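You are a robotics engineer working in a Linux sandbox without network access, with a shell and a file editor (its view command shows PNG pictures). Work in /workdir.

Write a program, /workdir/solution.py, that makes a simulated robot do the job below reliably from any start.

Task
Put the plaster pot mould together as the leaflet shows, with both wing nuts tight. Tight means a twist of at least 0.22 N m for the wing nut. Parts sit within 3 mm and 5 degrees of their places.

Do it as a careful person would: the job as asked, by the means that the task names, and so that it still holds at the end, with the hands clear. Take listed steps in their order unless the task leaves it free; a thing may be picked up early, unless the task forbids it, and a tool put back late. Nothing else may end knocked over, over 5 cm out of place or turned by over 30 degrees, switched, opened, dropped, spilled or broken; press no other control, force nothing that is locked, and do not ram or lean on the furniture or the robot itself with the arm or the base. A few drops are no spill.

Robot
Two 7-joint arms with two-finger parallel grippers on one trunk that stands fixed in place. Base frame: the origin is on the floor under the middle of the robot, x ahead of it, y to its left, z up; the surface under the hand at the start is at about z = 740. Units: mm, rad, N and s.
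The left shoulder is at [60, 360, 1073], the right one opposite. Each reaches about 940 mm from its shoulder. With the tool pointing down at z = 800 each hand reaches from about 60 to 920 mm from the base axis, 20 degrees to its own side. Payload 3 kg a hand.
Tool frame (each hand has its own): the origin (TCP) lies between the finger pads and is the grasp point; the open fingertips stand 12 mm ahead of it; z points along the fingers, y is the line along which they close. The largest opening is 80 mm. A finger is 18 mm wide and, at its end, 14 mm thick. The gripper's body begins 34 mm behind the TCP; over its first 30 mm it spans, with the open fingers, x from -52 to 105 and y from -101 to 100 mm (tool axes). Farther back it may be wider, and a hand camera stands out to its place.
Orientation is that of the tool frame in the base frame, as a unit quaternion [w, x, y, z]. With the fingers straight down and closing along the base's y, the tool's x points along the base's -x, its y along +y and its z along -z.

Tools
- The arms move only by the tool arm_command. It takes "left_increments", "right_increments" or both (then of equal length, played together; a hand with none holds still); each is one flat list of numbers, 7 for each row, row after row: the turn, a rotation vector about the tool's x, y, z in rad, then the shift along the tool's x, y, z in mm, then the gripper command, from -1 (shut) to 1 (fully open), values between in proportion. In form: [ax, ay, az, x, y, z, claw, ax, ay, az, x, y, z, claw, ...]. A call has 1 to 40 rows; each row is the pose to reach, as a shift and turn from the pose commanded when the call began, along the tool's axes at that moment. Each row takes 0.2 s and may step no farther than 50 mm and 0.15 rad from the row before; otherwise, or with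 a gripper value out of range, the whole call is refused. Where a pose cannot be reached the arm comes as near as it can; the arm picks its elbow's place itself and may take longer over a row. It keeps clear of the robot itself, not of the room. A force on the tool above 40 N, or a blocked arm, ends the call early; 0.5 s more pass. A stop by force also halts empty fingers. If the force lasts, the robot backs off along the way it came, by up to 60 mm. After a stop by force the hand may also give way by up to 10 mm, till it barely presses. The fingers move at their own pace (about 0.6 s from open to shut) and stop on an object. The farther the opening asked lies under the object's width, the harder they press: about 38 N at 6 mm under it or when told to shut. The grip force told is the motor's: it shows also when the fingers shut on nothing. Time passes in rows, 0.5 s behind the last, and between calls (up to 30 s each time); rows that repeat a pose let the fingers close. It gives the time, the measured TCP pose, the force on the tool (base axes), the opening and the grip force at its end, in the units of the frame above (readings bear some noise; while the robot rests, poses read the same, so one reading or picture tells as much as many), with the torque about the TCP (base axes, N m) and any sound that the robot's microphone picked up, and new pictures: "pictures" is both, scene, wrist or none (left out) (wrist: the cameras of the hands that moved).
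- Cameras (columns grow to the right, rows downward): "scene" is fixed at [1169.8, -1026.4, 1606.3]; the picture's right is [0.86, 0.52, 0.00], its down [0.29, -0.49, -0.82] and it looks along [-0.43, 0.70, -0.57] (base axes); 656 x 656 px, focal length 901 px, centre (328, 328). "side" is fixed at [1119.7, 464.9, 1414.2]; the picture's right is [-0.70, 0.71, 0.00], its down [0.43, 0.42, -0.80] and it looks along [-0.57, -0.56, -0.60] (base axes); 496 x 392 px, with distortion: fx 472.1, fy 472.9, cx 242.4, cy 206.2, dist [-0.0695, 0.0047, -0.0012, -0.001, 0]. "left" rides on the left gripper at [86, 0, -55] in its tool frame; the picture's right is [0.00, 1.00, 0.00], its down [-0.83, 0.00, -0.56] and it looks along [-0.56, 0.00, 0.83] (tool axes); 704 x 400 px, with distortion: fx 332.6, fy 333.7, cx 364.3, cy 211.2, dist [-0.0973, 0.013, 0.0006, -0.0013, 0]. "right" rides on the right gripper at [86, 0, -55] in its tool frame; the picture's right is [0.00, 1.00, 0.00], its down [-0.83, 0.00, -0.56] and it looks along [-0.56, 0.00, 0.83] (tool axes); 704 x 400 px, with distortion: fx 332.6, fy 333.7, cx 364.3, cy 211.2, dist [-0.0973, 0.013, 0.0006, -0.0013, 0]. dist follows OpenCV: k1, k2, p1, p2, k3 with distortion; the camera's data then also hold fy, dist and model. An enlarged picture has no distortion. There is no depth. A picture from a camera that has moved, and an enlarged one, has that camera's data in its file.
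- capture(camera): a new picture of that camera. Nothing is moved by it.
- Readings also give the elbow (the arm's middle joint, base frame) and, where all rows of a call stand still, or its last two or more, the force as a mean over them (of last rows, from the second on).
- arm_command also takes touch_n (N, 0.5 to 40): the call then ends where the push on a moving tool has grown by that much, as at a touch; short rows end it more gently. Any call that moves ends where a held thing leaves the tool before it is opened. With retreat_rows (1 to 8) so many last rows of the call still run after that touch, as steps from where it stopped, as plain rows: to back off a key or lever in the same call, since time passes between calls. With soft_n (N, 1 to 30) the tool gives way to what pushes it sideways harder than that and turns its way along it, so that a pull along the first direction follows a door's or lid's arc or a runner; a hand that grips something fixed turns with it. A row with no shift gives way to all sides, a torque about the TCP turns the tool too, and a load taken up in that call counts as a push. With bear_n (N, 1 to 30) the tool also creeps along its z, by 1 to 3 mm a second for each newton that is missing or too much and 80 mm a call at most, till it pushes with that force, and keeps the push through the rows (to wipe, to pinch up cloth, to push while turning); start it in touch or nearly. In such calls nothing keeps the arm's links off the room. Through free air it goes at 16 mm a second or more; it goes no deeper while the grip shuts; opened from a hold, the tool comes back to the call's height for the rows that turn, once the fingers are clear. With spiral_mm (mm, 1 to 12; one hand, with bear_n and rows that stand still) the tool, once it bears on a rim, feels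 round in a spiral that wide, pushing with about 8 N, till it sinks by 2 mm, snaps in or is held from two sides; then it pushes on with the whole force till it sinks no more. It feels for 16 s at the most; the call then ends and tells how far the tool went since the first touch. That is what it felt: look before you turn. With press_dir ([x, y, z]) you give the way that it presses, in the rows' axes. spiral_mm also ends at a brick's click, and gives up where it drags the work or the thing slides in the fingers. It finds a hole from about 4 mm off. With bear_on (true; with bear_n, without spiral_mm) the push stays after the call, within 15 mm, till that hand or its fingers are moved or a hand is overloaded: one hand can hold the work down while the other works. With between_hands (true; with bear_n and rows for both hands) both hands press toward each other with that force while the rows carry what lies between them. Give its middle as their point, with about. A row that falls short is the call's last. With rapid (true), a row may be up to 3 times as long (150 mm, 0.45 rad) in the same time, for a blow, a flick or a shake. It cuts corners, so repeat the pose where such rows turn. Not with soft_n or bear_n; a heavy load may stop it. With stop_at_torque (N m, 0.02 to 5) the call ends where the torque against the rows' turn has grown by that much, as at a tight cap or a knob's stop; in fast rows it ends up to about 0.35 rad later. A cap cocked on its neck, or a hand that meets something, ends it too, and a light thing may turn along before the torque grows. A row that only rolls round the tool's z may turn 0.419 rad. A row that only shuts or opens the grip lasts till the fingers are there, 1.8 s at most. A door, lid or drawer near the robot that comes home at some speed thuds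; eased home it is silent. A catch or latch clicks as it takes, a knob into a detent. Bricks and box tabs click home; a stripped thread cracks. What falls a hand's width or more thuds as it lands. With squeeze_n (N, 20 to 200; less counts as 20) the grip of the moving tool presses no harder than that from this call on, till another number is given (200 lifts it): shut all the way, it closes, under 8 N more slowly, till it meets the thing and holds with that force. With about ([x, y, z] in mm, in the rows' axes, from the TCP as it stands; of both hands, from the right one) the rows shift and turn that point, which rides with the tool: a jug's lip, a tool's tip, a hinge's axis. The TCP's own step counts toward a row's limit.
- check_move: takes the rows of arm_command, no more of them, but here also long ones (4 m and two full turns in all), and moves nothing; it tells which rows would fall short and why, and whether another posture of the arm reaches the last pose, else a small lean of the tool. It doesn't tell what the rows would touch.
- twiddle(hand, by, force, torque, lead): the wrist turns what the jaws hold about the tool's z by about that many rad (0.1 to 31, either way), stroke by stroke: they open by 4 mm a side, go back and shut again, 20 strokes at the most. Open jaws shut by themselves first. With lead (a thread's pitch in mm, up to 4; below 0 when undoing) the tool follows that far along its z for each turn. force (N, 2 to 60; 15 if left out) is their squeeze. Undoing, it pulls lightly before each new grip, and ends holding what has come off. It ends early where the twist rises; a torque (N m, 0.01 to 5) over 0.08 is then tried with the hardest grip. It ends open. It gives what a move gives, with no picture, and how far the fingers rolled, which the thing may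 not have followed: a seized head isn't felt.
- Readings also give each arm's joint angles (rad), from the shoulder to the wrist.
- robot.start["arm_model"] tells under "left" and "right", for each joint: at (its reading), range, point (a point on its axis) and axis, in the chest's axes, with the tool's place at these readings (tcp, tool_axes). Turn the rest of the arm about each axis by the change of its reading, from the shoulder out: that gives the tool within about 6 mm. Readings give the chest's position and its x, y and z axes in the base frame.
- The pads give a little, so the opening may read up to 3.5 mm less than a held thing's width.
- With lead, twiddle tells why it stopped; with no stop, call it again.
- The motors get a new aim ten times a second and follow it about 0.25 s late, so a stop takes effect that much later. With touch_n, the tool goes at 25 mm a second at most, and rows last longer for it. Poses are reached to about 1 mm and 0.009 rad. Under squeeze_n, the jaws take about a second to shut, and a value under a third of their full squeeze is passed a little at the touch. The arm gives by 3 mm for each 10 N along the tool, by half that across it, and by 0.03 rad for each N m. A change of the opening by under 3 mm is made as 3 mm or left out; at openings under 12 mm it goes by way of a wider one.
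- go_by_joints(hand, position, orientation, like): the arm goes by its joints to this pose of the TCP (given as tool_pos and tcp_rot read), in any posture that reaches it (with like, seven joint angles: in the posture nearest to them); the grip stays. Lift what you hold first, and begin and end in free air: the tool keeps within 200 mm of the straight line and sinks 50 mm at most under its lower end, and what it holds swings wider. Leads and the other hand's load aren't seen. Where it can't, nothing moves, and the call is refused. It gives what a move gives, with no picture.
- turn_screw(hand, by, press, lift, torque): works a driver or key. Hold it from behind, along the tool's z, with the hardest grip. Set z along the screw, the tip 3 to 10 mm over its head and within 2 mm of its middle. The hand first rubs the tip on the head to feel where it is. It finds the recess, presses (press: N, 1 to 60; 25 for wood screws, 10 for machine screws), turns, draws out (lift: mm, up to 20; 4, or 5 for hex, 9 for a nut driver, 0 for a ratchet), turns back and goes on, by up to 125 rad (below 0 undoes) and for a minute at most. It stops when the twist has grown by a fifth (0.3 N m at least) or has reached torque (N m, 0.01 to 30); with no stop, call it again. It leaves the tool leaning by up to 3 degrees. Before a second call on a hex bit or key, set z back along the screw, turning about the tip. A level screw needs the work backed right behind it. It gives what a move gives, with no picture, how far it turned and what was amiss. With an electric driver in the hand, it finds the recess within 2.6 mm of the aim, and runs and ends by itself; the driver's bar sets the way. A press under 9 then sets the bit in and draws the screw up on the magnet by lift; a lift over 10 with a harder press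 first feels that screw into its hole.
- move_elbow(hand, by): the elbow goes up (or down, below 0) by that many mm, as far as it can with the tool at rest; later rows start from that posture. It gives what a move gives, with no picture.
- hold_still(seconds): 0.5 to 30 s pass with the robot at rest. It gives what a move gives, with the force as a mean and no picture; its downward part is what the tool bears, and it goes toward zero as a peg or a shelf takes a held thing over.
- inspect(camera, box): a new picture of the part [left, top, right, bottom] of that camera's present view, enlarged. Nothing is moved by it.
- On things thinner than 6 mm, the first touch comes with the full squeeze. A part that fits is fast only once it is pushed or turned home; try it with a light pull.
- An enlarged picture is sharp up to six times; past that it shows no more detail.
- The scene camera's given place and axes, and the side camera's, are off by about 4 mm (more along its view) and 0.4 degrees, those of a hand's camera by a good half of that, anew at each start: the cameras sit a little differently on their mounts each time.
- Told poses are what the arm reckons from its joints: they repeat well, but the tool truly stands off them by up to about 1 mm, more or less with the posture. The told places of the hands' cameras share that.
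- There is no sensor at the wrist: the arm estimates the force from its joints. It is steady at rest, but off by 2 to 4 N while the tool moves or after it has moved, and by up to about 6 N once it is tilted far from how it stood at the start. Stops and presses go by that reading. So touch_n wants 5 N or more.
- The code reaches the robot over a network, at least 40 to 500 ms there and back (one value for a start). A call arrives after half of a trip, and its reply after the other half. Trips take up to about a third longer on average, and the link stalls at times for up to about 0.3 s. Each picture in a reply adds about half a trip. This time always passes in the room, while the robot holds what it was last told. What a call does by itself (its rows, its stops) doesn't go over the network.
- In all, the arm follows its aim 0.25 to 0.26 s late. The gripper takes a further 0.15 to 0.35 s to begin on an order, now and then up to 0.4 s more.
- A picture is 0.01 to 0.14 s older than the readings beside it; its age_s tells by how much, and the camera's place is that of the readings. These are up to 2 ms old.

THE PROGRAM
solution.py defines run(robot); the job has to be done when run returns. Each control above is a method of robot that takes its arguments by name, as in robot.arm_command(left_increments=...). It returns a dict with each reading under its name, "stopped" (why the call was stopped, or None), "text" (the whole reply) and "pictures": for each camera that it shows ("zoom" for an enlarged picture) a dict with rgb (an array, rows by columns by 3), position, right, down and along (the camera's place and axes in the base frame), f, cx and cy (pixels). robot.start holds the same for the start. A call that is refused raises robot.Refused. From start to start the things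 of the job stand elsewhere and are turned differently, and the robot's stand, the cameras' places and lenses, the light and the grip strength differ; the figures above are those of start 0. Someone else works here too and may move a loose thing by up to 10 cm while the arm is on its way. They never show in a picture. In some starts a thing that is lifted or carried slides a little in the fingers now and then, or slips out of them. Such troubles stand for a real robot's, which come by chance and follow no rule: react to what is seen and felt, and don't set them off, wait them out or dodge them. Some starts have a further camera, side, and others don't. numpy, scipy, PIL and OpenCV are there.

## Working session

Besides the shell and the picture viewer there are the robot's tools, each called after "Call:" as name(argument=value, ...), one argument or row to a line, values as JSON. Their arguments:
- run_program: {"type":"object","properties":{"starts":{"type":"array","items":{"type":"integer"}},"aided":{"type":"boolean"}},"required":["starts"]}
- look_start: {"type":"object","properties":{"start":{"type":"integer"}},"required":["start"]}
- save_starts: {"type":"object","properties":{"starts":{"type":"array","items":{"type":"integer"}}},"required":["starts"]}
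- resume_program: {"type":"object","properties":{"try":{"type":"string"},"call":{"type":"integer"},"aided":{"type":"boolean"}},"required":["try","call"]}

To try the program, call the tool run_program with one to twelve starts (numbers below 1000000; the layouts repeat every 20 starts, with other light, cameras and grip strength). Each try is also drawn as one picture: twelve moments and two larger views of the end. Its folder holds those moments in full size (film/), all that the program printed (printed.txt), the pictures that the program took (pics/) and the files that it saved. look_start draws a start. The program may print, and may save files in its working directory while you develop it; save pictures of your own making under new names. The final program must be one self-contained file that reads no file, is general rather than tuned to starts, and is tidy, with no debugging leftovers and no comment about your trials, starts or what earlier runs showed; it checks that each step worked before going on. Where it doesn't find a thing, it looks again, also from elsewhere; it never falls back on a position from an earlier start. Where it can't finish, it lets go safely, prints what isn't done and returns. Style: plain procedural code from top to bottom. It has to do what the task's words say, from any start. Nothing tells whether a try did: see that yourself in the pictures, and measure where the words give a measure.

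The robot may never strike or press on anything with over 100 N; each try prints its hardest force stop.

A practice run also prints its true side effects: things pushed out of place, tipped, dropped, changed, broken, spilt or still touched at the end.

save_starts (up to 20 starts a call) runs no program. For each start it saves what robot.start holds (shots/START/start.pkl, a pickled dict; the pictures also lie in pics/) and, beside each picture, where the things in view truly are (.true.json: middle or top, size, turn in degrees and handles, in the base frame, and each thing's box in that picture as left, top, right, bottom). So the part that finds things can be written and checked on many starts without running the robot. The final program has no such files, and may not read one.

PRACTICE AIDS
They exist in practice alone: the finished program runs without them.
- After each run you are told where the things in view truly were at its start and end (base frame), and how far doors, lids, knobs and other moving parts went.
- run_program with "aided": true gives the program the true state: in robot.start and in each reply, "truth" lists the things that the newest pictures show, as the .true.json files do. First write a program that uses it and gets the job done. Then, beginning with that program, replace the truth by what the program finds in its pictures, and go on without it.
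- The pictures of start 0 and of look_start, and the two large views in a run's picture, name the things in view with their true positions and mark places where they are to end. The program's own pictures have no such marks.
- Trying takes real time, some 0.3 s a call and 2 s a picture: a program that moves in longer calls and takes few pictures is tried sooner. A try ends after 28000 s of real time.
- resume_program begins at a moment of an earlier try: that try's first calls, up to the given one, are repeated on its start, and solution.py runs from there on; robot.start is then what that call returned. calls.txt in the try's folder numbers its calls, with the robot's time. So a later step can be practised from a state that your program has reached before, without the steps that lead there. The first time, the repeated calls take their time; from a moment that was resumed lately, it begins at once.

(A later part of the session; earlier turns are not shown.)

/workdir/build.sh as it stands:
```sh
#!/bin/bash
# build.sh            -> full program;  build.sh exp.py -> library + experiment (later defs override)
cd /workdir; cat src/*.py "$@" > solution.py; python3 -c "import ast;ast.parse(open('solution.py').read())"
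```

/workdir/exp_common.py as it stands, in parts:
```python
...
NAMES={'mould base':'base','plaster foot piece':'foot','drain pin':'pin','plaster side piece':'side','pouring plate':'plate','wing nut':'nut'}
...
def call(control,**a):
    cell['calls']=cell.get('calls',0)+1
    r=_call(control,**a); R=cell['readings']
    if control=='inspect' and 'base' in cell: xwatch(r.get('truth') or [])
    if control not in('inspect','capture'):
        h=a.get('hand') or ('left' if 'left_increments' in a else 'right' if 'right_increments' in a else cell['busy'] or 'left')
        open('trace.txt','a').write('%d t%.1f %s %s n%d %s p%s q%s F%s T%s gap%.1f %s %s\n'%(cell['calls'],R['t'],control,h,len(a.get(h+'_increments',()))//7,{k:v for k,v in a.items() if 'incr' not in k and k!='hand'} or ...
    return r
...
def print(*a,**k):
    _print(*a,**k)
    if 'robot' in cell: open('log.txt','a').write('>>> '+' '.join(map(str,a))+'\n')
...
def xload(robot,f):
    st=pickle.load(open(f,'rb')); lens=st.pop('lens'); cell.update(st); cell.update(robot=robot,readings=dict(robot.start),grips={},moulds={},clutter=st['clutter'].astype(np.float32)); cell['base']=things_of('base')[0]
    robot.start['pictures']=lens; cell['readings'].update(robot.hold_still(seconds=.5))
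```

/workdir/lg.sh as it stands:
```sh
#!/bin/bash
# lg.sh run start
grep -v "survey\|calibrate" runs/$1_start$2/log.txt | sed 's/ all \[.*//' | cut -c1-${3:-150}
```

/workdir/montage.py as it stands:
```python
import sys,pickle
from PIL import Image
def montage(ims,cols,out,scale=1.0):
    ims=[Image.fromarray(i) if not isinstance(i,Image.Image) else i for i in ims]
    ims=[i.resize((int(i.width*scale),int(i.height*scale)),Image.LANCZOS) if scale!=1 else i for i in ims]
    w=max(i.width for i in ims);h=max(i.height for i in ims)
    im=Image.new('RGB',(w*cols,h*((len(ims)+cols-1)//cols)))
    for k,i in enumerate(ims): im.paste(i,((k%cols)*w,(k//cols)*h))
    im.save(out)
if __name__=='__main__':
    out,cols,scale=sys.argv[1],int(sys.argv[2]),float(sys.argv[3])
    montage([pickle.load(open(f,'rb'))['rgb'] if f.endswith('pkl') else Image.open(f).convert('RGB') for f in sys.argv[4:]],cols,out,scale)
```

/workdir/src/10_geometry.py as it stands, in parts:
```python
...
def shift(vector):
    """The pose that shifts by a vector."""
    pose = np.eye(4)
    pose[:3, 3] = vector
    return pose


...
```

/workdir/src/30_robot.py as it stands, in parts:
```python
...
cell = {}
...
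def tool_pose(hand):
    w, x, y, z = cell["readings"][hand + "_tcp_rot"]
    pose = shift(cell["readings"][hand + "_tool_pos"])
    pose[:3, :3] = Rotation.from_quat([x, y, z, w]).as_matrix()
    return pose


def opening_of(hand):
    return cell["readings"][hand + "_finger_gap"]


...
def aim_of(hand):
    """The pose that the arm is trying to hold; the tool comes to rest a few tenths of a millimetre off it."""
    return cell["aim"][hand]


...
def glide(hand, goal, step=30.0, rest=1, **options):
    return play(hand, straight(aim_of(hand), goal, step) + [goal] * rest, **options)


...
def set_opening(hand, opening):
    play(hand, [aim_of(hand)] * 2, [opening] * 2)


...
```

```bash
cd /workdir; for s in 3 0; do echo "== $s"; sed -n '/checkpoint tighten_both/,$p' runs/031_start$s/log.txt | grep "tighten\|>>>\|TRUE.*\(base\|side\)" | awk '{ if ($0 ~ /tighten p/ && $0 ~ /Tz -?0\.0/ && $0 ~ /spun -?0\.0[01]?$/) next; print}' | cut -c1-130; done
```

```text
== 3
224 t904 checkpoint tighten_both calls 445
240 t925 tighten p [715.7 56.8 855.3] F [-0.7 -0.3 0.2] Tz 0.13 gap 21.3 turned 0.67 spun 0.0
248 t932 tighten p [715.3 56.9 855.3] F [-2.4 -0.9 1.9] Tz 0.21 gap 20.7 turned 1.09 spun -0.01
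260 t943 tighten p [715.4 56.5 854.5] F [-2.8 -0.4 -1. ] Tz 0.24 gap 21.4 turned 1.73 spun 0.01
264 t953 tighten p [715.9 56.5 854.8] F [-0.5 -1.4 0.7] Tz 0.19 gap 21.4 turned 1.83 spun 0.01
268 t956 tighten p [716. 56.4 854.8] F [-1.2 -0.4 0.9] Tz 0.18 gap 21.1 turned 1.94 spun 0.01
272 t959 tighten p [716.2 56.5 854.8] F [ 1.8 -2.8 0.8] Tz 0.26 gap 21.0 turned 2.05 spun 0.01
280 t966 tighten p [715.8 56.4 854.9] F [-2.7 -3.8 1. ] Tz 0.16 gap 21.9 turned 2.41 spun 0.02
284 t969 tighten p [715.6 56.5 854.9] F [-2.6 -3.7 0.5] Tz 0.23 gap 21.4 turned 2.52 spun 0.02
288 t972 tighten p [715.6 56.5 854.9] F [-1.4 -2.3 1.4] Tz 0.17 gap 21.3 turned 2.63 spun 0.02
292 t975 tighten p [715.5 56.5 854.9] F [-4. -1.7 2.2] Tz 0.20 gap 21.1 turned 2.74 spun 0.02
300 t981 tighten p [715.6 57.3 854.5] F [-2.2 0.2 0.4] Tz 0.31 gap 23.2 turned 2.88 spun 0.01
304 t984 tighten p [715.6 57.3 854.4] F [-0.1 0. 0.9] Tz 0.39 gap 22.9 turned 2.98 spun 0.02
312 t1010 tighten p [559.5 90.2 854.2] F [ 1.3 -0.3 0.2] Tz 0.57 gap 24.8 turned 0.0 spun -0.0
322 t1036 tighten p [715.6 55.3 854.3] F [-0.9 0.8 0.7] Tz 0.28 gap 21.6 turned 0.07 spun 0.01
326 t1038 tighten p [715.6 55.2 854.3] F [0.6 0.4 1. ] Tz 0.45 gap 21.4 turned 0.17 spun 0.01
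>>> The mould is put together and both wing nuts are tight.
== 0
193 t826 checkpoint tighten_both calls 381
205 t849 tighten p [719.6 -84.5 854.9] F [-0.7 -0.2 0.8] Tz -0.10 gap 24.1 turned 0.14 spun 0.01
225 t868 tighten p [719.6 -84. 854.8] F [-3.1 1.8 1.6] Tz -0.14 gap 24.4 turned 1.4 spun 0.0
229 t872 tighten p [719.4 -84.1 854.8] F [0.7 0.6 0.1] Tz -0.10 gap 24.4 turned 1.65 spun 0.0
241 t884 tighten p [719.6 -84.2 854.7] F [ 1.8 -0.8 0.2] Tz 0.10 gap 24.1 turned 2.4 spun 0.0
253 t904 tighten p [719.6 -84.5 854.6] F [0. 0.3 1.5] Tz -0.20 gap 24.1 turned 3.17 spun 0.0
261 t913 tighten p [719.6 -84.5 854.6] F [-3.5 -1.6 1.2] Tz 0.24 gap 22.9 turned 3.64 spun 0.0
265 t916 tighten p [719.5 -84.5 854.6] F [-1.9 -3.2 1.8] Tz 0.30 gap 22.6 turned 3.73 spun 0.0
269 t920 tighten p [719.5 -84.5 854.6] F [-3.7 -2.5 0.7] Tz 0.41 gap 22.9 turned 3.83 spun 0.0
281 t948 tighten p [561. -70.3 854.9] F [-1. 0.5 0.5] Tz 0.16 gap 24.1 turned 0.16 spun 0.0
285 t952 tighten p [560.9 -70.3 854.9] F [-0.5 0.1 -0.8] Tz 0.15 gap 24.1 turned 0.26 spun 0.0
289 t955 tighten p [560.9 -70.4 854.9] F [-0.4 0.9 -0.7] Tz 0.16 gap 24.1 turned 0.36 spun 0.0
301 t966 tighten p [560.8 -70.5 854.7] F [-2.6 -0.7 -0.1] Tz 0.15 gap 24.4 turned 0.96 spun 0.0
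305 t970 tighten p [561.6 -70. 854.6] F [-0.8 0.4 0.1] Tz 0.23 gap 24.1 turned 1.14 spun 0.0
   TRUE t974 side-1 (638.0, -91.0, 808.0, 0) rel [ -0.9 -14.1  68.7]
325 t992 tighten p [560.4 -69.2 854.4] F [-4.8 1.5 1.2] Tz 0.35 gap 22.6 turned 2.39 spun 0.01
329 t995 tighten p [560.4 -69.1 854.4] F [-5.3 1. 2.1] Tz 0.20 gap 22.6 turned 2.48 spun 0.01
333 t999 tighten p [560.4 -69. 854.3] F [-6.1 0.3 0.9] Tz 0.27 gap 22.9 turned 2.57 spun 0.01
337 t1002 tighten p [560.5 -69. 854.3] F [-6.2 1.6 1. ] Tz 0.32 gap 22.9 turned 2.66 spun 0.01
341 t1005 tighten p [561.4 -68.3 854.4] F [-5.6 5.5 2.1] Tz 0.46 gap 23.3 turned 2.74 spun 0.02
349 t1034 tighten p [720.4 -85.5 854.7] F [ 2. -2. -0.1] Tz 0.61 gap 24.4 turned 0.0 spun 0.0
   TRUE t1048 base (641.0, -62.0, 794.0, 0) rel [-1.3 13.9 54.4]
   TRUE t1048 side+1 (646.0, -48.0, 808.0, 0) rel [ 2.2 28.3 68.4]
   TRUE t1048 side-1 (637.0, -76.0, 808.0, 0) rel [-3.8 -0.5 68.4]
>>> Trying again: the mould is no longer where it was.
351 t1048 checkpoint tighten_both calls 519
364 t1101 tighten p [718.2 -84.7 854.4] F [ 0.7 -1.2 0.4] Tz 0.50 gap 24.4 turned 0.0 spun 0.0
   TRUE t1115 base (643.0, -52.0, 794.0, 0) rel [-1.2  9.1 54.4]
   TRUE t1115 side+1 (648.0, -38.0, 808.0, 0) rel [-0.5 23.9 68.4]
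   TRUE t1115 side-1 (637.0, -65.0, 808.0, 0) rel [-3.3 -5.1 68.4]
>>> Trying again: the mould is no longer where it was.
366 t1115 checkpoint tighten_both calls 551
377 t1151 tighten p [716.9 -79.8 854.4] F [0.5 0.3 0.8] Tz 0.48 gap 24.4 turned 0.0 spun 0.0
   TRUE t1164 base (647.0, -44.0, 794.0, 0) rel [ 1.4  8.  54.5]
   TRUE t1164 side+1 (654.0, -31.0, 808.0, 0) rel [ 3.2 22.7 68.5]
   TRUE t1164 side-1 (640.0, -57.0, 808.0, 0) rel [-0.4 -6.6 68.5]
>>> Trying again: the mould is no longer where it was.
379 t1164 checkpoint tighten_both calls 573
   TRUE t1199 base (654.0, -37.0, 794.0, 0) rel [ 3.1  9.5 54.4]
   TRUE t1199 side+1 (663.0, -25.0, 808.0, 0) rel [ 5.2 24.3 68.5]
   TRUE t1199 side-1 (645.0, -48.0, 808.0, 0) rel [ 0.5 -4.6 68.3]
388 t1199 tighten p [717.5 -83.2 854.3] F [-1.3 -0.6 0.2] Tz 0.35 gap 20.0 turned -0.0 spun 0.14
396 t1226 tighten p [592. 12. 854.5] F [ 1.3 -2.3 -0.8] Tz 0.25 gap 23.7 turned 0.04 spun 0.0
400 t1229 tighten p [592. 12. 854.5] F [-0.1 -0.2 0.7] Tz 0.53 gap 23.3 turned 0.14 spun 0.0
   TRUE t1255 base (662.0, -28.0, 794.0, 0) rel [ 1.3 12.  54.3]
   TRUE t1255 side+1 (673.0, -18.0, 808.0, 0) rel [ 3.8 26.6 68.4]
   TRUE t1255 side-1 (652.0, -38.0, 808.0, 0) rel [-0.5 -2.1 68.2]
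408 t1255 tighten p [716.6 -85.5 854.8] F [0. 0. 0.4] Tz 0.45 gap 24.4 turned 0.0 spun 0.17
>>> The mould is put together and both wing nuts are tight.
```

```bash
cd /workdir; awk '$2>="t1020" && $2<="t1049" && length($2)==7' runs/031_start0/trace.txt | sed 's/q\[[^]]*\]//' | cut -c1-200; echo; sed -n '/^337 /,/^350 /p' runs/031_start0/log.txt | cut -c1-150; echo; ./lg.sh 031 3 150 | sed -n '/TRUE.*plate/,/checkpoint tighten/p' | grep -v "mould base\|nut nut" | tail -42
```

```text
506 t1021.5 arm_command right n19  p[719.8 -83.6 881.6]  F[-0.3  0.5  0.9] T[-0.04  0.    0.01] gap55.9  
508 t1023.4 arm_command right n2  p[720.5 -85.  876.4]  F[-0.2 -0.3  0.3] T[-0.11  0.01 -0.17] gap55.9  
509 t1025.4 arm_command right n6 {'touch_n': 7.0} p[720.3 -84.4 853.7]  F[ 0.5 -0.2  0.9] T[-0.15  0.14  0.  ] gap55.9  
511 t1028.8 arm_command right n7  p[720.  -85.  854.7]  F[-1.2  0.9  0.2] T[-0.18 -0.02 -0.03] gap23.7  
512 t1032.7 arm_command right n13 {'stop_at_torque': 0.76} p[720.4 -85.5 854.7]  F[ 1.9 -1.9 -0.3] T[-0.09  0.15  0.62] gap24.4  
513 t1034.0 hold_still right n0 {'seconds': 0.5} p[720.4 -85.5 854.7]  F[ 2.  -2.  -0.1] T[-0.1   0.13  0.61] gap24.4  
515 t1036.4 arm_command right n2  p[719.7 -85.4 854.7]  F[ 1.6 -0.4 -0.5] T[-0.21  0.23  0.02] gap55.5  
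516 t1038.0 arm_command right n4  p[720.2 -85.4 884.6]  F[-0.8  0.6 -1.4] T[-0.08 -0.13 -0.17] gap55.5  
517 t1042.7 arm_command right n19  p[ 465.6 -498.1 1088.9]  F[-0.8  0.5  1.3] T[-0.12 -0.12 -0.04] gap79.5  
518 t1047.8 arm_command left n21  p[561.3 -67.8 881.3]  F[-0.8  1.   0.2] T[-0.2   0.01  0.03] gap55.9  

337 t1002 tighten p [560.5 -69. 854.3] F [-6.2 1.6 1. ] Tz 0.32 gap 22.9 turned 2.66 spun 0.01
338 t1004 stroke p [561.4 -68.2 854.4] F [-5.6 5.5 2.2] Tz 0.55 gap 22.9 turned 0.09 high -0.29 s None e [0.48 1.62]
   TRUE t1005 pin-1 (617.0, -74.0, 785.0, 0) rel [-23.5  -0.2  45.9]
339 t1005 mould base [641.19 -75.97 739.2 ] yaw -6.4 lean 0.0 q 0.72 by [0.85 0.33 0.07]
340 t1005 nut nut [561.29 -67.88 838.94] yaw -162.5 lean 0.3 q 0.67 n 3 high -0.27 off [-0.4 -0.75] lag 0.01
341 t1005 tighten p [561.4 -68.3 854.4] F [-5.6 5.5 2.1] Tz 0.46 gap 23.3 turned 2.74 spun 0.02
342 t1022 mould base [640.58 -76.74 739.43] yaw -6.0 lean 0.4 q 0.77 by [-0.62 -0.77 0.23]
343 t1022 nut nut [720.28 -84.54 838.68] yaw -63.7 lean 0.3 q 0.71 n 3 high -0.56 off [-0.15 -0.08] lag -0.01
344 t1025 mould base [640.28 -76.75 739.7 ] yaw -6.0 lean 0.4 q 0.76 by [-0.3 -0. 0.27]
345 t1025 nut nut [720.02 -84.61 839.11] yaw -63.5 lean 0.4 q 0.68 n 3 high -0.4 off [-0.12 -0.09] lag 0.0
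346 t1033 stroke p [720.4 -85.5 854.7] F [ 1.9 -1.9 -0.3] Tz 0.62 gap 24.4 turned 0.08 high -0.41 s None e [ 0.25 -0.97]
347 t1034 mould base [640.77 -76. 739.59] yaw -6.1 lean 0.1 q 0.85 by [ 0.49 0.75 -0.11]
348 t1034 nut nut [720.4 -84.64 839.26] yaw -63.7 lean 0.4 q 0.7 n 3 high -0.28 off [ 0.02 -0.14] lag 0.08
349 t1034 tighten p [720.4 -85.5 854.7] F [ 2. -2. -0.1] Tz 0.61 gap 24.4 turned 0.0 spun 0.0
   TRUE t1048 base (641.0, -62.0, 794.0, 0) rel [-1.3 13.9 54.4]
   TRUE t1048 foot (642.0, -62.0, 774.0, 0) rel [-0.3 14.  34.4]
   TRUE t1048 pin+1 (665.0, -69.0, 785.0, 0) rel [23.3  9.5 45.4]
   TRUE t1048 side+1 (646.0, -48.0, 808.0, 0) rel [ 2.2 28.3 68.4]
   TRUE t1048 pin-1 (619.0, -55.0, 785.0, 0) rel [-23.9  18.5  45.4]
   TRUE t1048 side-1 (637.0, -76.0, 808.0, 0) rel [-3.8 -0.5 68.4]
   TRUE t1048 plate (642.0, -61.0, 834.0, 0) rel [-0.4 15.  94.4]
   TRUE t1048 nut-1 (565.0, -39.0, 851.0, 0) rel [-79.4  28.6 111.4]
350 t1048 mould base [640.1 -75.43 739.99] yaw -6.0 lean 0.0 q 0.06 by [-0.67 0.57 0.4 ]

185 t738 close nut [453.77 52.17 739.66] yaw 9.7 lean 0.8 shown 0.62
186 t746 plan l w19 g[ 0. 0. 15.] pitch -1>0 roll -1.5>-1.0 FINAL [716. 59. 848.] lean 0
187 t752 refit nut [455.09 52.84 739.86] yaw 9.0 lean 0.7 q 0.6 by [ 1.32 0.67 -0.26]
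188 t757 gripped p [454.9 52.8 754.6] F [ 0.6 -0.5 2. ] Tz 0.12 gap 17.1 short 0.27 width 19.0
189 t766 elbow p [715.9 59.5 898.2] F [-0.4 1. 0.9] Tz -0.11 gap 16.9 drop 30.66 q [ 0.98 0.89 -0.75 1.42 0.64 1.09 0.99]
190 t768 raised p [716. 59.8 898.2] F [ 0.2 -0.3 0.4] Tz -0.10 gap 16.9 q [ 0.68 0.75 -0.33 1.44 0.26 1. 1.17] s None
   TRUE t768 nut-1 (717.0, 60.0, 895.0, 1) rel [-81.2  -0.3 154.7]
191 t768 refit nut [716.17 60.19 882.92] yaw -130.1 lean 1.1 q 0.67 by [ 0.49 0.68 -0.55]
   TRUE t772 nut-1 (716.0, 60.0, 867.0, 1) rel [-79.6   0.4 126.2]
193 t772 refit nut [715.42 60.41 854.45] yaw -130.1 lean 0.6 q 0.67 by [-0.02 -0. 0.03]
195 t773 drop nut [715.68 60.29 853.14] yaw -130.2 lean 0.1 p [715.3 60.1 868.4] F [-1. 0.7 -0.5] Tz -0.04 gap 16.9 off [-0.34 -0.38 4.49]
196 t779 stroke p [716.6 60.8 868.3] F [ 0.4 -0.4 1.1] Tz -0.04 gap 24.0 turned 3.81 high 6.74 s None e [0.59 0.13]
   TRUE t779 nut-1 (716.0, 59.0, 858.0, 0) rel [-79.4   1.6 116.8]
199 t788 stroke p [715.7 60. 860.6] F [-0.3 0.2 0.6] Tz -0.10 gap 24.3 turned 3.05 high 5.08 s None e [-0.31 -0.67]
200 t796 stroke p [715.8 61. 859.8] F [-0.2 -0.3 0.4] Tz -0.17 gap 23.7 turned 3.15 high 4.46 s None e [-0.21 0.33]
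201 t804 stroke p [716. 60.2 858.9] F [-1.9 -0.1 1.6] Tz -0.12 gap 23.8 turned 3.14 high 3.83 s None e [-0.01 -0.47]
   TRUE t804 pin-1 (664.0, 41.0, 785.0, 0) rel [-24.2  -0.2  45.4]
204 t813 stroke p [715.8 61. 858.1] F [ 0. -0.4 0.7] Tz -0.08 gap 24.1 turned 3.09 high 3.48 s None e [-0.21 0.33]
205 t822 stroke p [716.2 60.3 858. ] F [-0.6 0.4 0.6] Tz -0.04 gap 23.8 turned 3.13 high 2.85 s None e [ 0.19 -0.37]
206 t830 stroke p [715.7 59.4 856.5] F [-1.2 -1.3 0.2] Tz 0.08 gap 21.4 turned 3.14 high 2.23 s None e [-0.31 -1.27]
   TRUE t830 base (640.0, 33.0, 794.0, 0) rel [ 1.3 -0.8 54.9]
   TRUE t830 foot (640.0, 33.0, 774.0, 0) rel [ 1.4 -0.8 34.9]
   TRUE t830 pin+1 (617.0, 26.0, 787.0, 84) rel [25.3 -2.3 48. ]
   TRUE t830 side+1 (645.0, 19.0, 808.0, 0) rel [ 1.5 14.  68.9]
   TRUE t830 plate (640.0, 32.0, 835.0, 1) rel [ 1.5  0.1 95.9]
209 t838 stroke p [715.5 59.9 856.4] F [ 0.4 -3.5 -0.2] Tz 0.08 gap 21.4 turned 3.11 high 0.94 s None e [-0.51 -0.77]
210 t846 stroke p [716.2 61.5 856. ] F [-0.3 -0.1 0.6] Tz 0.01 gap 23.8 turned 1.72 high 0.6 s None e [0.19 0.83]
   TRUE t846 base (638.0, 74.0, 794.0, 0) rel [-12.2 -39.4  54.3]
   TRUE t846 foot (638.0, 74.0, 774.0, 0) rel [-12.  -39.3  34.3]
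   TRUE t846 pin-1 (662.0, 70.0, 785.0, 0) rel [-33.4 -27.7  45.1]
   TRUE t846 side-1 (636.0, 59.0, 808.0, 0) rel [ -5.5 -26.   68.4]
   TRUE t846 plate (638.0, 73.0, 835.0, 1) rel [-12.2 -38.7  95.3]
>>> Trying again: the mould is no longer where it was.
212 t849 checkpoint screw_on calls 417
213 t856 close base [640.72 31.33 739.25] yaw -159.5 lean 0.7 shown 0.1
214 t865 candidate base [636.67 74.01 738.97] yaw 169.2 lean 0.1 merit 1.13
   TRUE t872 pin+1 (615.0, 80.0, 787.0, 84) rel [22.5 -1.8 48. ]
   TRUE t872 side+1 (636.0, 59.0, 808.0, 0) rel [-2.1 14.9 69. ]
   TRUE t872 nut+1 (559.0, 89.0, 851.0, 1) rel [ 79.2  -0.1 111.9]
215 t877 close base [637.64 74.52 738.75] yaw 169.3 lean 0.2 shown 0.62
221 t900 stroke p [715.4 58. 855.4] F [-2.1 -0.9 -1.6] Tz 0.22 gap 22.5 turned 2.55 high 0.6 s None e [-0.89 -0.68]
224 t904 checkpoint tighten_both calls 445
```

```bash
cd /workdir; grep "TRUE.*side" runs/031_start3/log.txt | cut -c1-100; awk '$2>="t803" && $2<="t850" && length($2)==6' runs/031_start3/trace.txt | cut -c1-230; grep -l "sound\|heard" runs/031_*/trace.txt; ls runs/031_start3/n20[2378]*jpg; python3 montage.py tmp/m.png 2 0.7 runs/031_start3/n202*jpg runs/031_start3/n207*jpg runs/031_start3/n215*jpg
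```

```text
   TRUE t312 side-1 (636.0, 48.0, 881.0, 0) rel [  0.2 -18.3 142.4]
   TRUE t315 side-1 (636.0, 47.0, 822.0, 0) rel [  0.6 -17.5  83.1]
   TRUE t326 side-1 (638.0, 43.0, 808.0, 0) rel [ -0.3 -13.3  69.1]
   TRUE t363 side+1 (650.0, 14.0, 882.0, 1) rel [ -0.9  18.3 143.8]
   TRUE t366 side+1 (649.0, 13.0, 822.0, 0) rel [ 0.2 18.1 83.4]
   TRUE t378 side+1 (647.0, 18.0, 808.0, 0) rel [ 0.4 12.9 69.4]
   TRUE t830 side+1 (645.0, 19.0, 808.0, 0) rel [ 1.5 14.  68.9]
   TRUE t846 side-1 (636.0, 59.0, 808.0, 0) rel [ -5.5 -26.   68.4]
   TRUE t872 side+1 (636.0, 59.0, 808.0, 0) rel [-2.1 14.9 69. ]
402 t804.0 arm_command left n10  p[716.   60.2 858.9] q[ 0.04  0.86  0.52  1.44 -0.48  0.96 -3.03] F[-1.9 -0.1  1.6] T[ 0.01 -0.15 -0.12] gap23.8  
404 t809.4 arm_command left n16  p[715.8  60.5 858.1] q[ 0.53  0.79 -0.13  1.46  0.11  0.91  0.27] F[0.4 0.7 0.8] T[-0.08  0.01  0.01] gap23.8  
405 t812.6 arm_command left n10  p[715.8  61.  858.1] q[ 0.04  0.86  0.51  1.44 -0.47  0.97 -3.04] F[ 0.  -0.4  0.7] T[ 0.04 -0.12 -0.08] gap24.1  
406 t818.2 arm_command left n16  p[716.6  60.5 857.9] q[ 0.53  0.79 -0.14  1.45  0.13  0.91  0.3 ] F[0.4 0.  0.3] T[-0.15 -0.02 -0.22] gap24.1  
407 t821.6 arm_command left n10  p[716.2  60.3 858. ] q[ 0.04  0.86  0.51  1.44 -0.46  0.96 -3.04] F[-0.6  0.4  0.6] T[-0.12 -0.12 -0.04] gap23.8  
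408 t826.4 arm_command left n16  p[716.   60.6 856.9] q[ 0.55  0.79 -0.15  1.46  0.13  0.9   0.31] F[-0.9 -0.1  0.5] T[-0.02 -0.11 -0.1 ] gap23.8  
409 t829.5 arm_command left n10  p[715.7  59.4 856.5] q[ 0.04  0.86  0.5   1.45 -0.47  0.95 -3.03] F[-1.2 -1.3  0.2] T[-0.17 -0.16  0.08] gap21.4  
411 t835.0 arm_command left n16  p[715.8  61.8 856.3] q[ 0.54  0.79 -0.14  1.46  0.13  0.9   0.28] F[0.7 0.1 0.3] T[-0.06  0.06 -0.01] gap23.7  
412 t837.7 arm_command left n10  p[715.5  59.9 856.4] q[ 0.05  0.86  0.5   1.45 -0.46  0.95 -3.04] F[ 0.4 -3.5 -0.2] T[0.02 0.13 0.08] gap21.4  
413 t842.9 arm_command left n16  p[716.   61.4 856.4] q[ 0.53  0.79 -0.13  1.46  0.11  0.91  0.33] F[-0.4 -0.2  0.8] T[ 0.04 -0.1  -0.07] gap24.1  
414 t845.5 arm_command left n6  p[716.2  61.5 856. ] q[ 0.22  0.81  0.27  1.46 -0.25  0.91 -1.72] F[-0.3 -0.1  0.6] T[-0.08 -0.13  0.01] gap23.8  
416 t847.3 arm_command left n2  p[716.1  61.3 855.9] q[ 0.22  0.81  0.27  1.46 -0.25  0.91 -1.72] F[-0.2 -0.1  0.6] T[-0.08 -0.13  0.  ] gap55.8  
417 t848.8 arm_command left n4  p[715.5  61.3 885.7] q[ 0.21  0.76  0.28  1.46 -0.24  0.96 -1.73] F[ 0.4  0.3 -0.3] T[-0.04  0.08 -0.11] gap55.8  
runs/031_start13/trace.txt
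runs/031_start3/n202_0_base.jpg
runs/031_start3/n203_0_nut.jpg
runs/031_start3/n207_0_base.jpg
runs/031_start3/n208_0_nut.jpg
```

View /workdir/tmp/m.png

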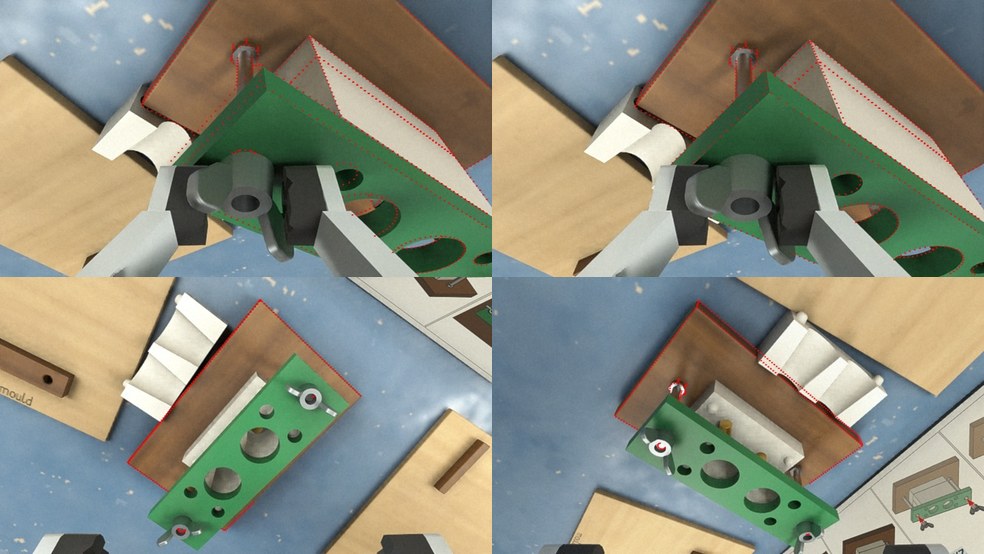

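```bash
cd /workdir; ./lg.sh 031 3 125 | sed -n '/sits side/,/^186 /p' | grep -v "mould base\|nut nut\|elbow\|raised\|refit\|TRUE.*nut\|unreach" | tail -52
```

```text
104 t429 sits plate [641.25 31.88 827.22] yaw 20.5 lean 4.8 off [ 0.06 -0.13 -0.22] share 1.19
105 t429 checkpoint advance calls 227
106 t438 close plate [641.18 31.62 827.86] yaw 20.5 lean 5.1 shown 0.83
109 t447 sits plate [641.52 31.1 828.09] yaw 20.5 lean 5.3 off [ 0.04 -0.39 -0.04] share 1.31
110 t447 plan r w58 g[ 0. 0. 17.] pitch 5>0 roll 1.0>1.0 FINAL [641. 31. 828.] lean 0
112 t461 gripped p [640.9 33.1 845.4] F [-1.3 0.2 1. ] Tz -0.11 gap 57.8 short 0.28 width 58
   TRUE t468 plate (642.0, 31.0, 864.0, 0) rel [  0.1   1.4 124.3]
117 t472 touch p [641.2 31.8 845.7] F [0. 1. 1.3] Tz -0.08 gap 57.8 off [ 0.16 0.14 -0.68]
   TRUE t478 plate (642.0, 31.0, 834.0, 0) rel [-0.5  0.9 93.7]
120 t482 sits plate [641.24 31.46 827.95] yaw 20.5 lean 0.1 off [ 0. -0.2 -0.03] share 0.09
121 t482 checkpoint screw_on calls 259
122 t491 close nut [ 531.97 -239.5 748.23] yaw -10.5 lean 0.1 shown 0.67
123 t491 plan r w19 g[ 0. 0. 15.] pitch 0>0 roll 1.2>1.3 FINAL [566. 4. 848.] lean 0
125 t506 gripped p [ 531.2 -239. 763.4] F [-0.1 1.4 0.3] Tz 0.09 gap 17.2 short 0.29 width 19.0
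130 t519 drop nut [566.93 3.89 851.02] yaw -159.5 lean 0.3 p [567. 3.8 865.8] F [-1.3 1.3 0.6] Tz -0.14 gap 17.2 off [0.43 0.
131 t524 stroke p [566.7 3.4 866.2] F [-0.5 -0.1 0.5] Tz -0.06 gap 24.3 turned 3.82 high 6.74 s None e [ 0.2 -0.34]
   TRUE t524 plate (642.0, 32.0, 834.0, 5) rel [-0.6 -0.  94.8]
134 t533 stroke p [566.5 3.3 861.5] F [0.3 0.4 0.3] Tz -0.17 gap 24.1 turned 3.14 high 7.09 s None e [ 0. -0.44]
137 t542 stroke p [566.4 3.7 860.6] F [-0.1 1. 0.3] Tz 0.00 gap 24.4 turned 2.97 high 6.72 s None e [-0.1 -0.04]
140 t550 stroke p [566.3 3.9 860.2] F [-0.3 0. 0.9] Tz -0.17 gap 24.1 turned 2.94 high 6.1 s None e [-0.2 0.16]
143 t558 stroke p [566.6 3.3 859.5] F [ 0.3 -1.5 -0.2] Tz 0.02 gap 23.8 turned 3.04 high 5.39 s None e [ 0.1 -0.44]
144 t566 stroke p [567.1 3.6 858.9] F [ 0.3 -2. -0.6] Tz -0.03 gap 23.8 turned 3.14 high 4.76 s None e [ 0.6 -0.14]
145 t573 stroke p [566.1 3.6 857.9] F [-0.1 -1.3 0.7] Tz 0.07 gap 24.1 turned 3.13 high 4.14 s None e [-0.4 -0.14]
   TRUE t573 base (641.0, 31.0, 794.0, 0) rel [ 0.4  0.8 55.2]
148 t582 stroke p [566.3 3.9 857.7] F [ 0.4 0.2 -1.1] Tz -0.07 gap 24.3 turned 3.15 high 3.27 s None e [-0.2 0.16]
149 t590 stroke p [566.6 3.7 857.2] F [-0.4 0.3 0.3] Tz -0.04 gap 24.0 turned 3.15 high 2.64 s None e [ 0.1 -0.04]
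150 t598 stroke p [566.8 3.4 855.9] F [-0.7 -0.3 0.6] Tz -0.03 gap 24.1 turned 3.15 high 2.01 s None e [ 0.3 -0.34]
153 t606 stroke p [566.2 3.6 855.4] F [-0.3 -0.6 -0.4] Tz -0.07 gap 24.1 turned 3.15 high 1.79 s None e [-0.3 -0.14]
154 t613 stroke p [566.6 3.7 854.3] F [-0.9 1.2 -0.6] Tz -0.02 gap 24.4 turned 3.14 high 1.17 s None e [ 0.1 -0.04]
155 t621 stroke p [566.2 4. 854.2] F [-0.9 0.3 0.8] Tz -0.01 gap 23.8 turned 2.85 high 0.6 s None e [-0.3 0.26]
   TRUE t621 foot (641.0, 31.0, 774.0, 0) rel [ 0.4  0.  35.7]
   TRUE t621 plate (641.0, 31.0, 837.0, 3) rel [ 0.2  0.8 98.7]
158 t625 checkpoint screw_on calls 313
159 t634 close nut [ 572.85 -341.77 748.19] yaw 1.3 lean 97.2 shown 0.67
165 t634 plan r w43 g[ 0. 13. 14.] pitch -14>51 roll -0.9>-0.4 stop [447. -85. 745.] lean 32
167 t648 gripped p [ 573.5 -357.6 756.9] F [-1.1 0.1 -0.2] Tz -0.05 gap 10.9 short -3.32 width 42.6
>>> Trying again: the fingers missed the nut.
168 t652 checkpoint screw_on calls 331
169 t659 close base [640.2 32.34 740.39] yaw -159.6 lean 0.2 shown 0.69
170 t669 close nut [ 570.38 -334.65 748.46] yaw -41.4 lean 97.1 shown 0.68
173 t669 plan r w15 g[ 2. 14. 8.] pitch 9>-10 roll -1.6>-1.0 stop [455. 159. 749.] lean 97
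175 t682 gripped p [ 564. -341.1 762.5] F [-0.6 -0.6 -0.1] Tz -0.12 gap 11.7 short 0.25 width 15.0
177 t691 down nut [455.8 159.43 748.68] yaw -29.9 lean 97.0 p [451.4 152.9 763.1] F [-1.6 -1.1 4.8] Tz -0.06 gap 11.7 short 2
178 t694 checkpoint screw_on calls 355
179 t702 close nut [457.26 157.67 748.56] yaw -27.7 lean 97.1 shown 0.63
180 t702 plan r w43 g[ 0. 9. 15.] pitch -22>43 roll 0.6>-0.3 stop [447. 25. 745.] lean 32
182 t715 gripped p [450. 144. 755.] F [-2.4 -1.7 5.3] Tz -0.17 gap 41.1 short -1.03 width 42.6
>>> Trying again: the nut slipped out of the fingers.
183 t720 checkpoint screw_on calls 368
184 t729 close base [640.8 32.08 740.27] yaw -159.7 lean 0.2 shown 0.67
185 t738 close nut [453.77 52.17 739.66] yaw 9.7 lean 0.8 shown 0.62
186 t746 plan l w19 g[ 0. 0. 15.] pitch -1>0 roll -1.5>-1.0 FINAL [716. 59. 848.] lean 0
```

```bash
cd /workdir; ./lg.sh 031 3 135 | sed -n '/^6[0-9] .*checkpoint/,/^104 /p' | grep -v "elbow\|raised\|unreach" | tail -44; ls runs/031_start3/n09[0-9]*jpg runs/031_start3/n08[5-9]*jpg | xargs -n1 basename | tr '\n' ' '
```

```text
68 t306 gripped p [532.7 207.1 786.1] F [-0.6 0.3 1.8] Tz -0.06 gap 28.9 short 0.48 width 29.0
   TRUE t312 side-1 (636.0, 48.0, 881.0, 0) rel [  0.2 -18.3 142.4]
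69 t312 refit side [640.92 35.2 853.72] yaw 20.6 lean 0.2 q 0.84 by [-0.29 0.36 -0.86]
70 t312 mould base [642.8 30.77 738.92] yaw -159.6 lean 0.1 q 0.84 by [0.49 0.11 0.34]
   TRUE t315 side-1 (636.0, 47.0, 822.0, 0) rel [  0.6 -17.5  83.1]
71 t315 refit side [641.05 34.15 795.02] yaw 20.1 lean 0.2 q 0.78 by [0.02 0. 0.01]
72 t315 mould base [642.39 30.37 738.92] yaw -159.5 lean 0.0 q 0.89 by [-0.41 -0.4 0. ]
73 t320 touch p [637.7 43.9 820.9] F [-0.8 0.9 4.8] Tz -0.15 gap 28.9 off [ 0.63 -0.18 0.1 ]
   TRUE t326 side-1 (638.0, 43.0, 808.0, 0) rel [ -0.3 -13.3  69.1]
74 t330 refit side [642.99 30.31 780.4 ] yaw 20.6 lean 0.1 q 0.79 by [ 0. 0.12 -0.62]
75 t330 mould base [642.63 30.67 738.19] yaw -159.5 lean 0.1 q 0.77 by [ 0.25 0.29 -0.73]
76 t330 sits side [642.99 30.31 780.4 ] yaw 20.6 lean 0.1 off [ 0.18 -0.49 0.21] share 0.27
77 t330 checkpoint advance calls 170
78 t338 close side [ 622.13 -198.25 748.02] yaw 46.7 lean 0.0 shown 0.8
81 t344 plan l w14 g[24. 22. 44.] pitch -0>0 roll -0.8>1.7 FINAL [643. 31. 780.] lean 0
82 t350 refit side [ 622.54 -197.95 748.49] yaw 46.6 lean 0.2 q 0.8 by [ 0.41 0.29 -0.92]
83 t357 gripped p [ 623.5 -165.2 794.2] F [-0.5 -0.1 3.2] Tz 0.01 gap 13.7 short 0.6 width 14.5
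   TRUE t363 side+1 (650.0, 14.0, 882.0, 1) rel [ -0.9  18.3 143.8]
84 t363 refit side [644.74 27.36 854.29] yaw -158.3 lean 1.1 q 0.76 by [-0.33 0.25 -1.05]
85 t363 mould base [642.66 30.27 738.69] yaw -159.4 lean 0.2 q 0.82 by [ 0.03 -0.4 0.51]
   TRUE t366 side+1 (649.0, 13.0, 822.0, 0) rel [ 0.2 18.1 83.4]
86 t366 refit side [643.44 26.73 794.45] yaw -159.0 lean 0.2 q 0.8 by [-0.09 -0.03 0.02]
87 t366 mould base [642.86 30.52 738.71] yaw -159.7 lean 0.3 q 0.64 by [0.2 0.26 0.02]
88 t369 touch p [627.7 -0.2 826.9] F [-2.4 0.5 5.6] Tz 0.12 gap 13.5 off [ 0.38 -0.48 0.23]
   TRUE t378 pin+1 (619.0, 25.0, 788.0, 83) rel [24.2 -3.3 49.3]
   TRUE t378 side+1 (647.0, 18.0, 808.0, 0) rel [ 0.4 12.9 69.4]
89 t382 refit side [641.69 31.55 780.62] yaw -159.9 lean 0.2 q 0.75 by [-1.56 1.7 -0.32]
90 t382 mould base [641.15 31.94 738.85] yaw -159.7 lean 0.2 q 0.38 by [-1.71 1.41 0.14]
91 t382 sits side [641.69 31.55 780.62] yaw -159.9 lean 0.2 off [-0.27 0.48 -0.23] share 0.22
92 t382 checkpoint advance calls 200
93 t395 close plate [ 721.68 -221.69 760.86] yaw 88.6 lean 0.1 shown 0.85
94 t395 plan r w58 g[ 0. 0. 14.] pitch 0>0 roll -0.6>1.0 FINAL [641. 32. 827.] lean 0
95 t398 refit plate [ 722.02 -221.72 760.56] yaw 88.7 lean 0.1 q 0.88 by [ 0.34 -0.03 -0.9 ]
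96 t404 gripped p [ 721.4 -221.3 776.3] F [-0.9 0.2 0.9] Tz 0.02 gap 57.8 short 0.74 width 58
97 t409 refit plate [619.11 88.35 870.84] yaw 20.5 lean 0.2 q 0.83 by [-0.31 0.55 -0.02]
98 t409 mould base [641.65 32.36 739.83] yaw -159.3 lean 0.1 q 0.69 by [0.5 0.42 0.99]
   TRUE t412 plate (642.0, 32.0, 865.0, 0) rel [ -0.3   0.6 125.2]
99 t412 refit plate [641.41 32.37 858.02] yaw 20.4 lean 0.2 q 0.83 by [-0. 0.02 -0.02]
100 t412 mould base [641.38 31.59 739.99] yaw -159.5 lean 0.0 q 0.62 by [-0.27 -0.76 0.16]
101 t418 touch p [642.1 32.2 843.5] F [-0.8 1.5 3.1] Tz -0.03 gap 57.8 off [ 0.24 0.39 -0.27]
   TRUE t424 plate (642.0, 32.0, 834.0, 5) rel [-0.7 -0.2 94. ]
102 t429 refit plate [641.25 31.88 827.22] yaw 20.5 lean 4.8 q 0.86 by [-0.36 -0.09 -0.49]
103 t429 mould base [641.1 31.84 739.45] yaw -159.4 lean 0.1 q 0.7 by [-0.29 0.25 -0.55]
104 t429 sits plate [641.25 31.88 827.22] yaw 20.5 lean 4.8 off [ 0.06 -0.13 -0.22] share 1.19
n085_0_base.jpg n086_0_side.jpg n087_0_base.jpg n089_0_side.jpg n089_1_side.jpg n090_0_base.jpg n090_1_base.jpg n093_0_plate.jpg n093_1_plate.jpg n095_0_plate.jpg n097_0_plate.jpg n098_0_base.jpg n099_0_plate.jpg 
```

```bash
cd /workdir; awk '$2>="t362" && $2<="t383" && length($2)==6' runs/031_start3/trace.txt | cut -c1-210;  ./lg.sh 031 3 135 | sed -n '/^78 /,/^81 /p'; python3 montage.py tmp/m.png 2 0.7 runs/031_start3/n086*jpg runs/031_start3/n090*jpg runs/031_start3/n082*jpg
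```

```text
189 t363.4 arm_command left n24  p[629.7  -1.9 901. ] q[ 0.93  0.62 -0.43  1.69  0.32  0.91  0.73] F[-0.3 -0.2 -0.4] T[-0.02 -0.11 -0.09] gap13.5  
191 t366.1 arm_command left n7  p[628.4  -3.3 840.6] q[ 0.91  0.73 -0.39  1.67  0.34  0.83  0.72] F[ 0.3  0.7 -0.9] T[-0.25 -0.08  0.  ] gap13.5  
193 t367.5 arm_command left n2  p[627.9  -0.2 834.2] q[ 0.91  0.73 -0.39  1.69  0.33  0.81  0.7 ] F[-1.2  0.   0.5] T[-0.17 -0.26 -0.02] gap13.5  
194 t369.2 arm_command left n5 {'touch_n': 7.0} p[627.7  -0.2 826.9] q[ 0.9   0.75 -0.38  1.68  0.34  0.8   0.7 ] F[-2.4  0.5  5.6] T[-0.04 -0.14  0.12] gap13.5  
195 t370.5 arm_command left n2  p[628.   -0.1 824.5] q[ 0.9   0.75 -0.38  1.68  0.34  0.79  0.7 ] F[ 0.1 -0.3  2.2] T[-0.01 -0.14 -0.01] gap34.8  
196 t371.9 arm_command left n4  p[627.6  -0.9 853.7] q[ 0.94  0.7  -0.42  1.69  0.34  0.84  0.7 ] F[0.4 1.1 0. ] T[-0.09  0.   -0.07] gap34.8  
197 t378.2 arm_command left n28  p[667.7  26.5 954.6] q[ 0.53  0.51  0.01  1.68 -0.23  0.87 -1.94] F[-1.4  0.5  0.7] T[-0.03 -0.22 -0.11] gap80.0  
199 t382.5 arm_command left n17  p[616.4  71.9 941.3] q[ 0.61  0.35 -0.15  1.97  0.15  0.74 -0.69] F[0.8 0.4 0.8] T[ 0.09 -0.05 -0.09] gap80.0  
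78 t338 close side [ 622.13 -198.25 748.02] yaw 46.7 lean 0.0 shown 0.8
79 t344 unreachable right [626.82 1.57 824.45]
80 t344 unreachable right [627.83 1.95 824.52]
81 t344 plan l w14 g[24. 22. 44.] pitch -0>0 roll -0.8>1.7 FINAL [643. 31. 780.] lean 0
```

View /workdir/tmp/m.png

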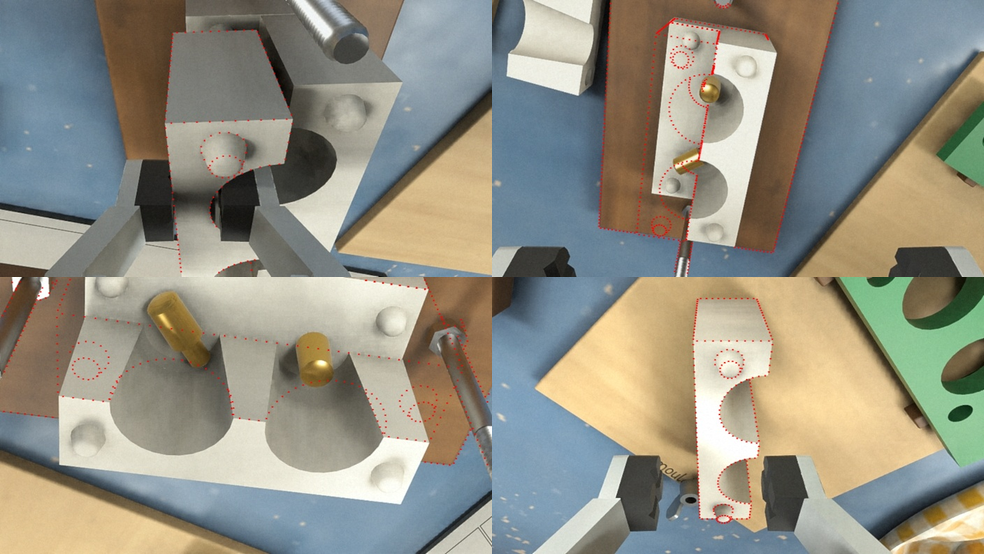

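```bash
cd /workdir; sed -n '192,198p' runs/031_start3/calls.txt | cut -c1-150; cat > exp_t.py <<'E'
def tr(tag):
    r=call('inspect',camera='scene',box=[0,0,656,656]); h='left'
    print(tag,'gap',opening_of(h),tool_pose(h)[:3,3],' '.join('%s%s/%d'%(NAMES[t['name']][0],tuple(int(c) for c in t['centre']),t['tilt']) for t in r.get('truth') or [] if NAMES.get(t['name']) in('base','side','pin')))
def run(robot):
    xload(robot,'/workdir/runs/031_start3/state077.pkl'); h='left'; cell['busy']=h; cell['opening'][h]=0; cell['aim'][h]=tool_pose(h)
    tr('start'); set_opening(h,34.5); tr('open'); tr('again')
    for k in range(4): glide(h,shift(Z*7.5)@aim_of(h),step=8,rest=0); tr('up')
E
./build.sh exp_common.py exp_t.py
```

```text
192 366.2 s inspect
193 367.5 s arm_command
194 369.2 s arm_command
195 370.5 s arm_command
196 371.9 s arm_command
197 378.2 s arm_command
198 378.4 s inspect
```

Call:
resume_program(
  try="031_start3",
  call=194,
  aided=true,
)

```text
start 3: the program ran to its end; ended at 377 s after 13 calls; force stops 0; side effects: none; picture: runs/032_start3/film.png
truly, at the start (base frame, mm): mould base middle [643.0, 30.0, 794.0], turned 20.0 degrees; plaster foot piece middle [657.0, 287.0, 763.0], turned -87.0 degrees; drain pin middle [646.0, 416.0, 746.0], turned -170.0 degrees; plaster side piece middle [536.0, 207.0, 774.0], turned 125.0 degrees; drain pin middle [717.0, 196.0, 764.0], turned -127.0 degrees; plaster side piece middle [612.0, -189.0, 775.0], turned 47.0 degrees; pouring plate middle [722.0, -222.0, 767.0], turned -91.0 degrees; wing nut middle [532.0, -240.0, 760.0], turned 169.0 degrees; wing nut middle [573.0, -353.0, 748.0], turned -179.0 degrees; ware board middle [647.0, -221.0, 750.0], turned -91.0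 degrees; ware board middle [662.0, 287.0, 752.0], turned -87.0 degrees; tea towel middle [633.0, -504.0, 758.0], its own corners [[626.0, -490.0, 741.0], [580.0, -596.0, 745.0], [589.0, -589.0, 754.0], [742.0, -428.0, 741.0]], 30% lying open
truly, at the end (base frame, mm): mould base middle [643.0, 30.0, 794.0], turned 20.0 degrees; plaster foot piece middle [643.0, 30.0, 774.0], turned 20.0 degrees; drain pin middle [666.0, 38.0, 785.0], turned -61.0 degrees; plaster side piece middle [662.0, 149.0, 754.0], turned 14.0 degrees; drain pin middle [621.0, 21.0, 785.0], turned -80.0 degrees; plaster side piece middle [648.0, 16.0, 808.0], turned -160.0 degrees; pouring plate middle [722.0, -222.0, 767.0], turned -91.0 degrees; wing nut middle [532.0, -240.0, 760.0], turned 169.0 degrees; wing nut middle [573.0, -353.0, 748.0], turned -179.0 degrees; ware board middle [647.0, -221.0, 750.0], turned -91.0 degrees; leaflet middle [913.0, 71.0, 873.0], turned -91.0 degrees; ware board middle [662.0, 287.0, 752.0], turned -87.0 degrees; tea towel middle [633.0, -504.0, 758.0], its own corners [[626.0, -490.0, 741.0], [580.0, -596.0, 745.0], [589.0, -589.0, 754.0], [742.0, -428.0, 741.0]], 30% lying open; pink mailer left inner wall middle [410.0, -693.0, 741.0], turned to 0.0 degrees (shut 90.0, open 0.0); pink mailer left wall top middle [410.0, -728.0, 741.0], turned to 0.0 degrees (shut 90.0, open 0.0); pink mailer left outer wall middle [410.0, -764.0, 741.0], turned to -0.0 degrees (shut 90.0, open 0.0)
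truly, parts that move: pink mailer left inner wall turns from 90 (shut) to 0 (open) degrees: 0 at the start, 0 to 0 on the way, 0 at the end; pink mailer left wall top turns from 90 (shut) to 0 (open) degrees: 0 at the start, 0 to 0 on the way, 0 at the end; pink mailer left outer wall turns from 90 (shut) to 0 (open) degrees: -0 at the start, -0 to -0 on the way, -0 at the end; pink mailer left back ear turns from 90 (shut) to 0 (open) degrees: 0 at the start, 0 to 0 on the way, 0 at the end
start gap 14.1 [627.7   0.4 825.3] b(643, 30, 794)/0 p(669, 34, 792)/22 s(662, 149, 754)/90 p(620, 20, 786)/6 s(648, 15, 808)/0
open gap 34.2 [627.5   0.3 824.8] b(643, 30, 794)/0 p(666, 38, 785)/0 s(662, 149, 754)/90 p(621, 21, 785)/0 s(648, 16, 808)/0
again gap 34.2 [627.5   0.3 824.8] b(643, 30, 794)/0 p(666, 38, 785)/0 s(662, 149, 754)/90 p(621, 21, 785)/0 s(648, 16, 808)/0
up gap 34.2 [627.2   0.3 831.4] b(643, 30, 794)/0 p(666, 38, 785)/0 s(662, 149, 754)/90 p(621, 21, 785)/0 s(648, 16, 808)/0
up gap 34.2 [627.2   0.4 838.7] b(643, 30, 794)/0 p(666, 38, 785)/0 s(662, 149, 754)/90 p(621, 21, 785)/0 s(648, 16, 808)/0
up gap 34.2 [627.8  -0.3 846.8] b(643, 30, 794)/0 p(666, 38, 785)/0 s(662, 149, 754)/90 p(621, 21, 785)/0 s(648, 16, 808)/0
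up gap 34.2 [627.9   0.  854.3] b(643, 30, 794)/0 p(666, 38, 785)/0 s(662, 149, 754)/90 p(621, 21, 785)/0 s(648, 16, 808)/0
```

```bash
cd /workdir; cat > exp_t.py <<'E'
def show(tag,r):
    print(tag,r['t'],'gap',r['left_finger_gap'],r['left_tool_pos'],r['left_wrist_force'],' '.join('%s%s/%d'%(NAMES[t['name']][0],tuple(int(c) for c in t['centre']),t['tilt']) for t in r.get('truth') or [] if NAMES.get(t['name']) in('base','side','pin')),(r['stopped'] or '')[:200])
def run(robot):
    show('start',robot.start); print([l for l in robot.start['text'].split('\n') if not l.startswith(('left_','right_','chest','truth'))][:8])
    for k in range(2): show('z',robot.inspect(camera='scene',box=[0,0,656,656]))
E
./build.sh exp_common.py exp_t.py
```

```text
(no output)
```

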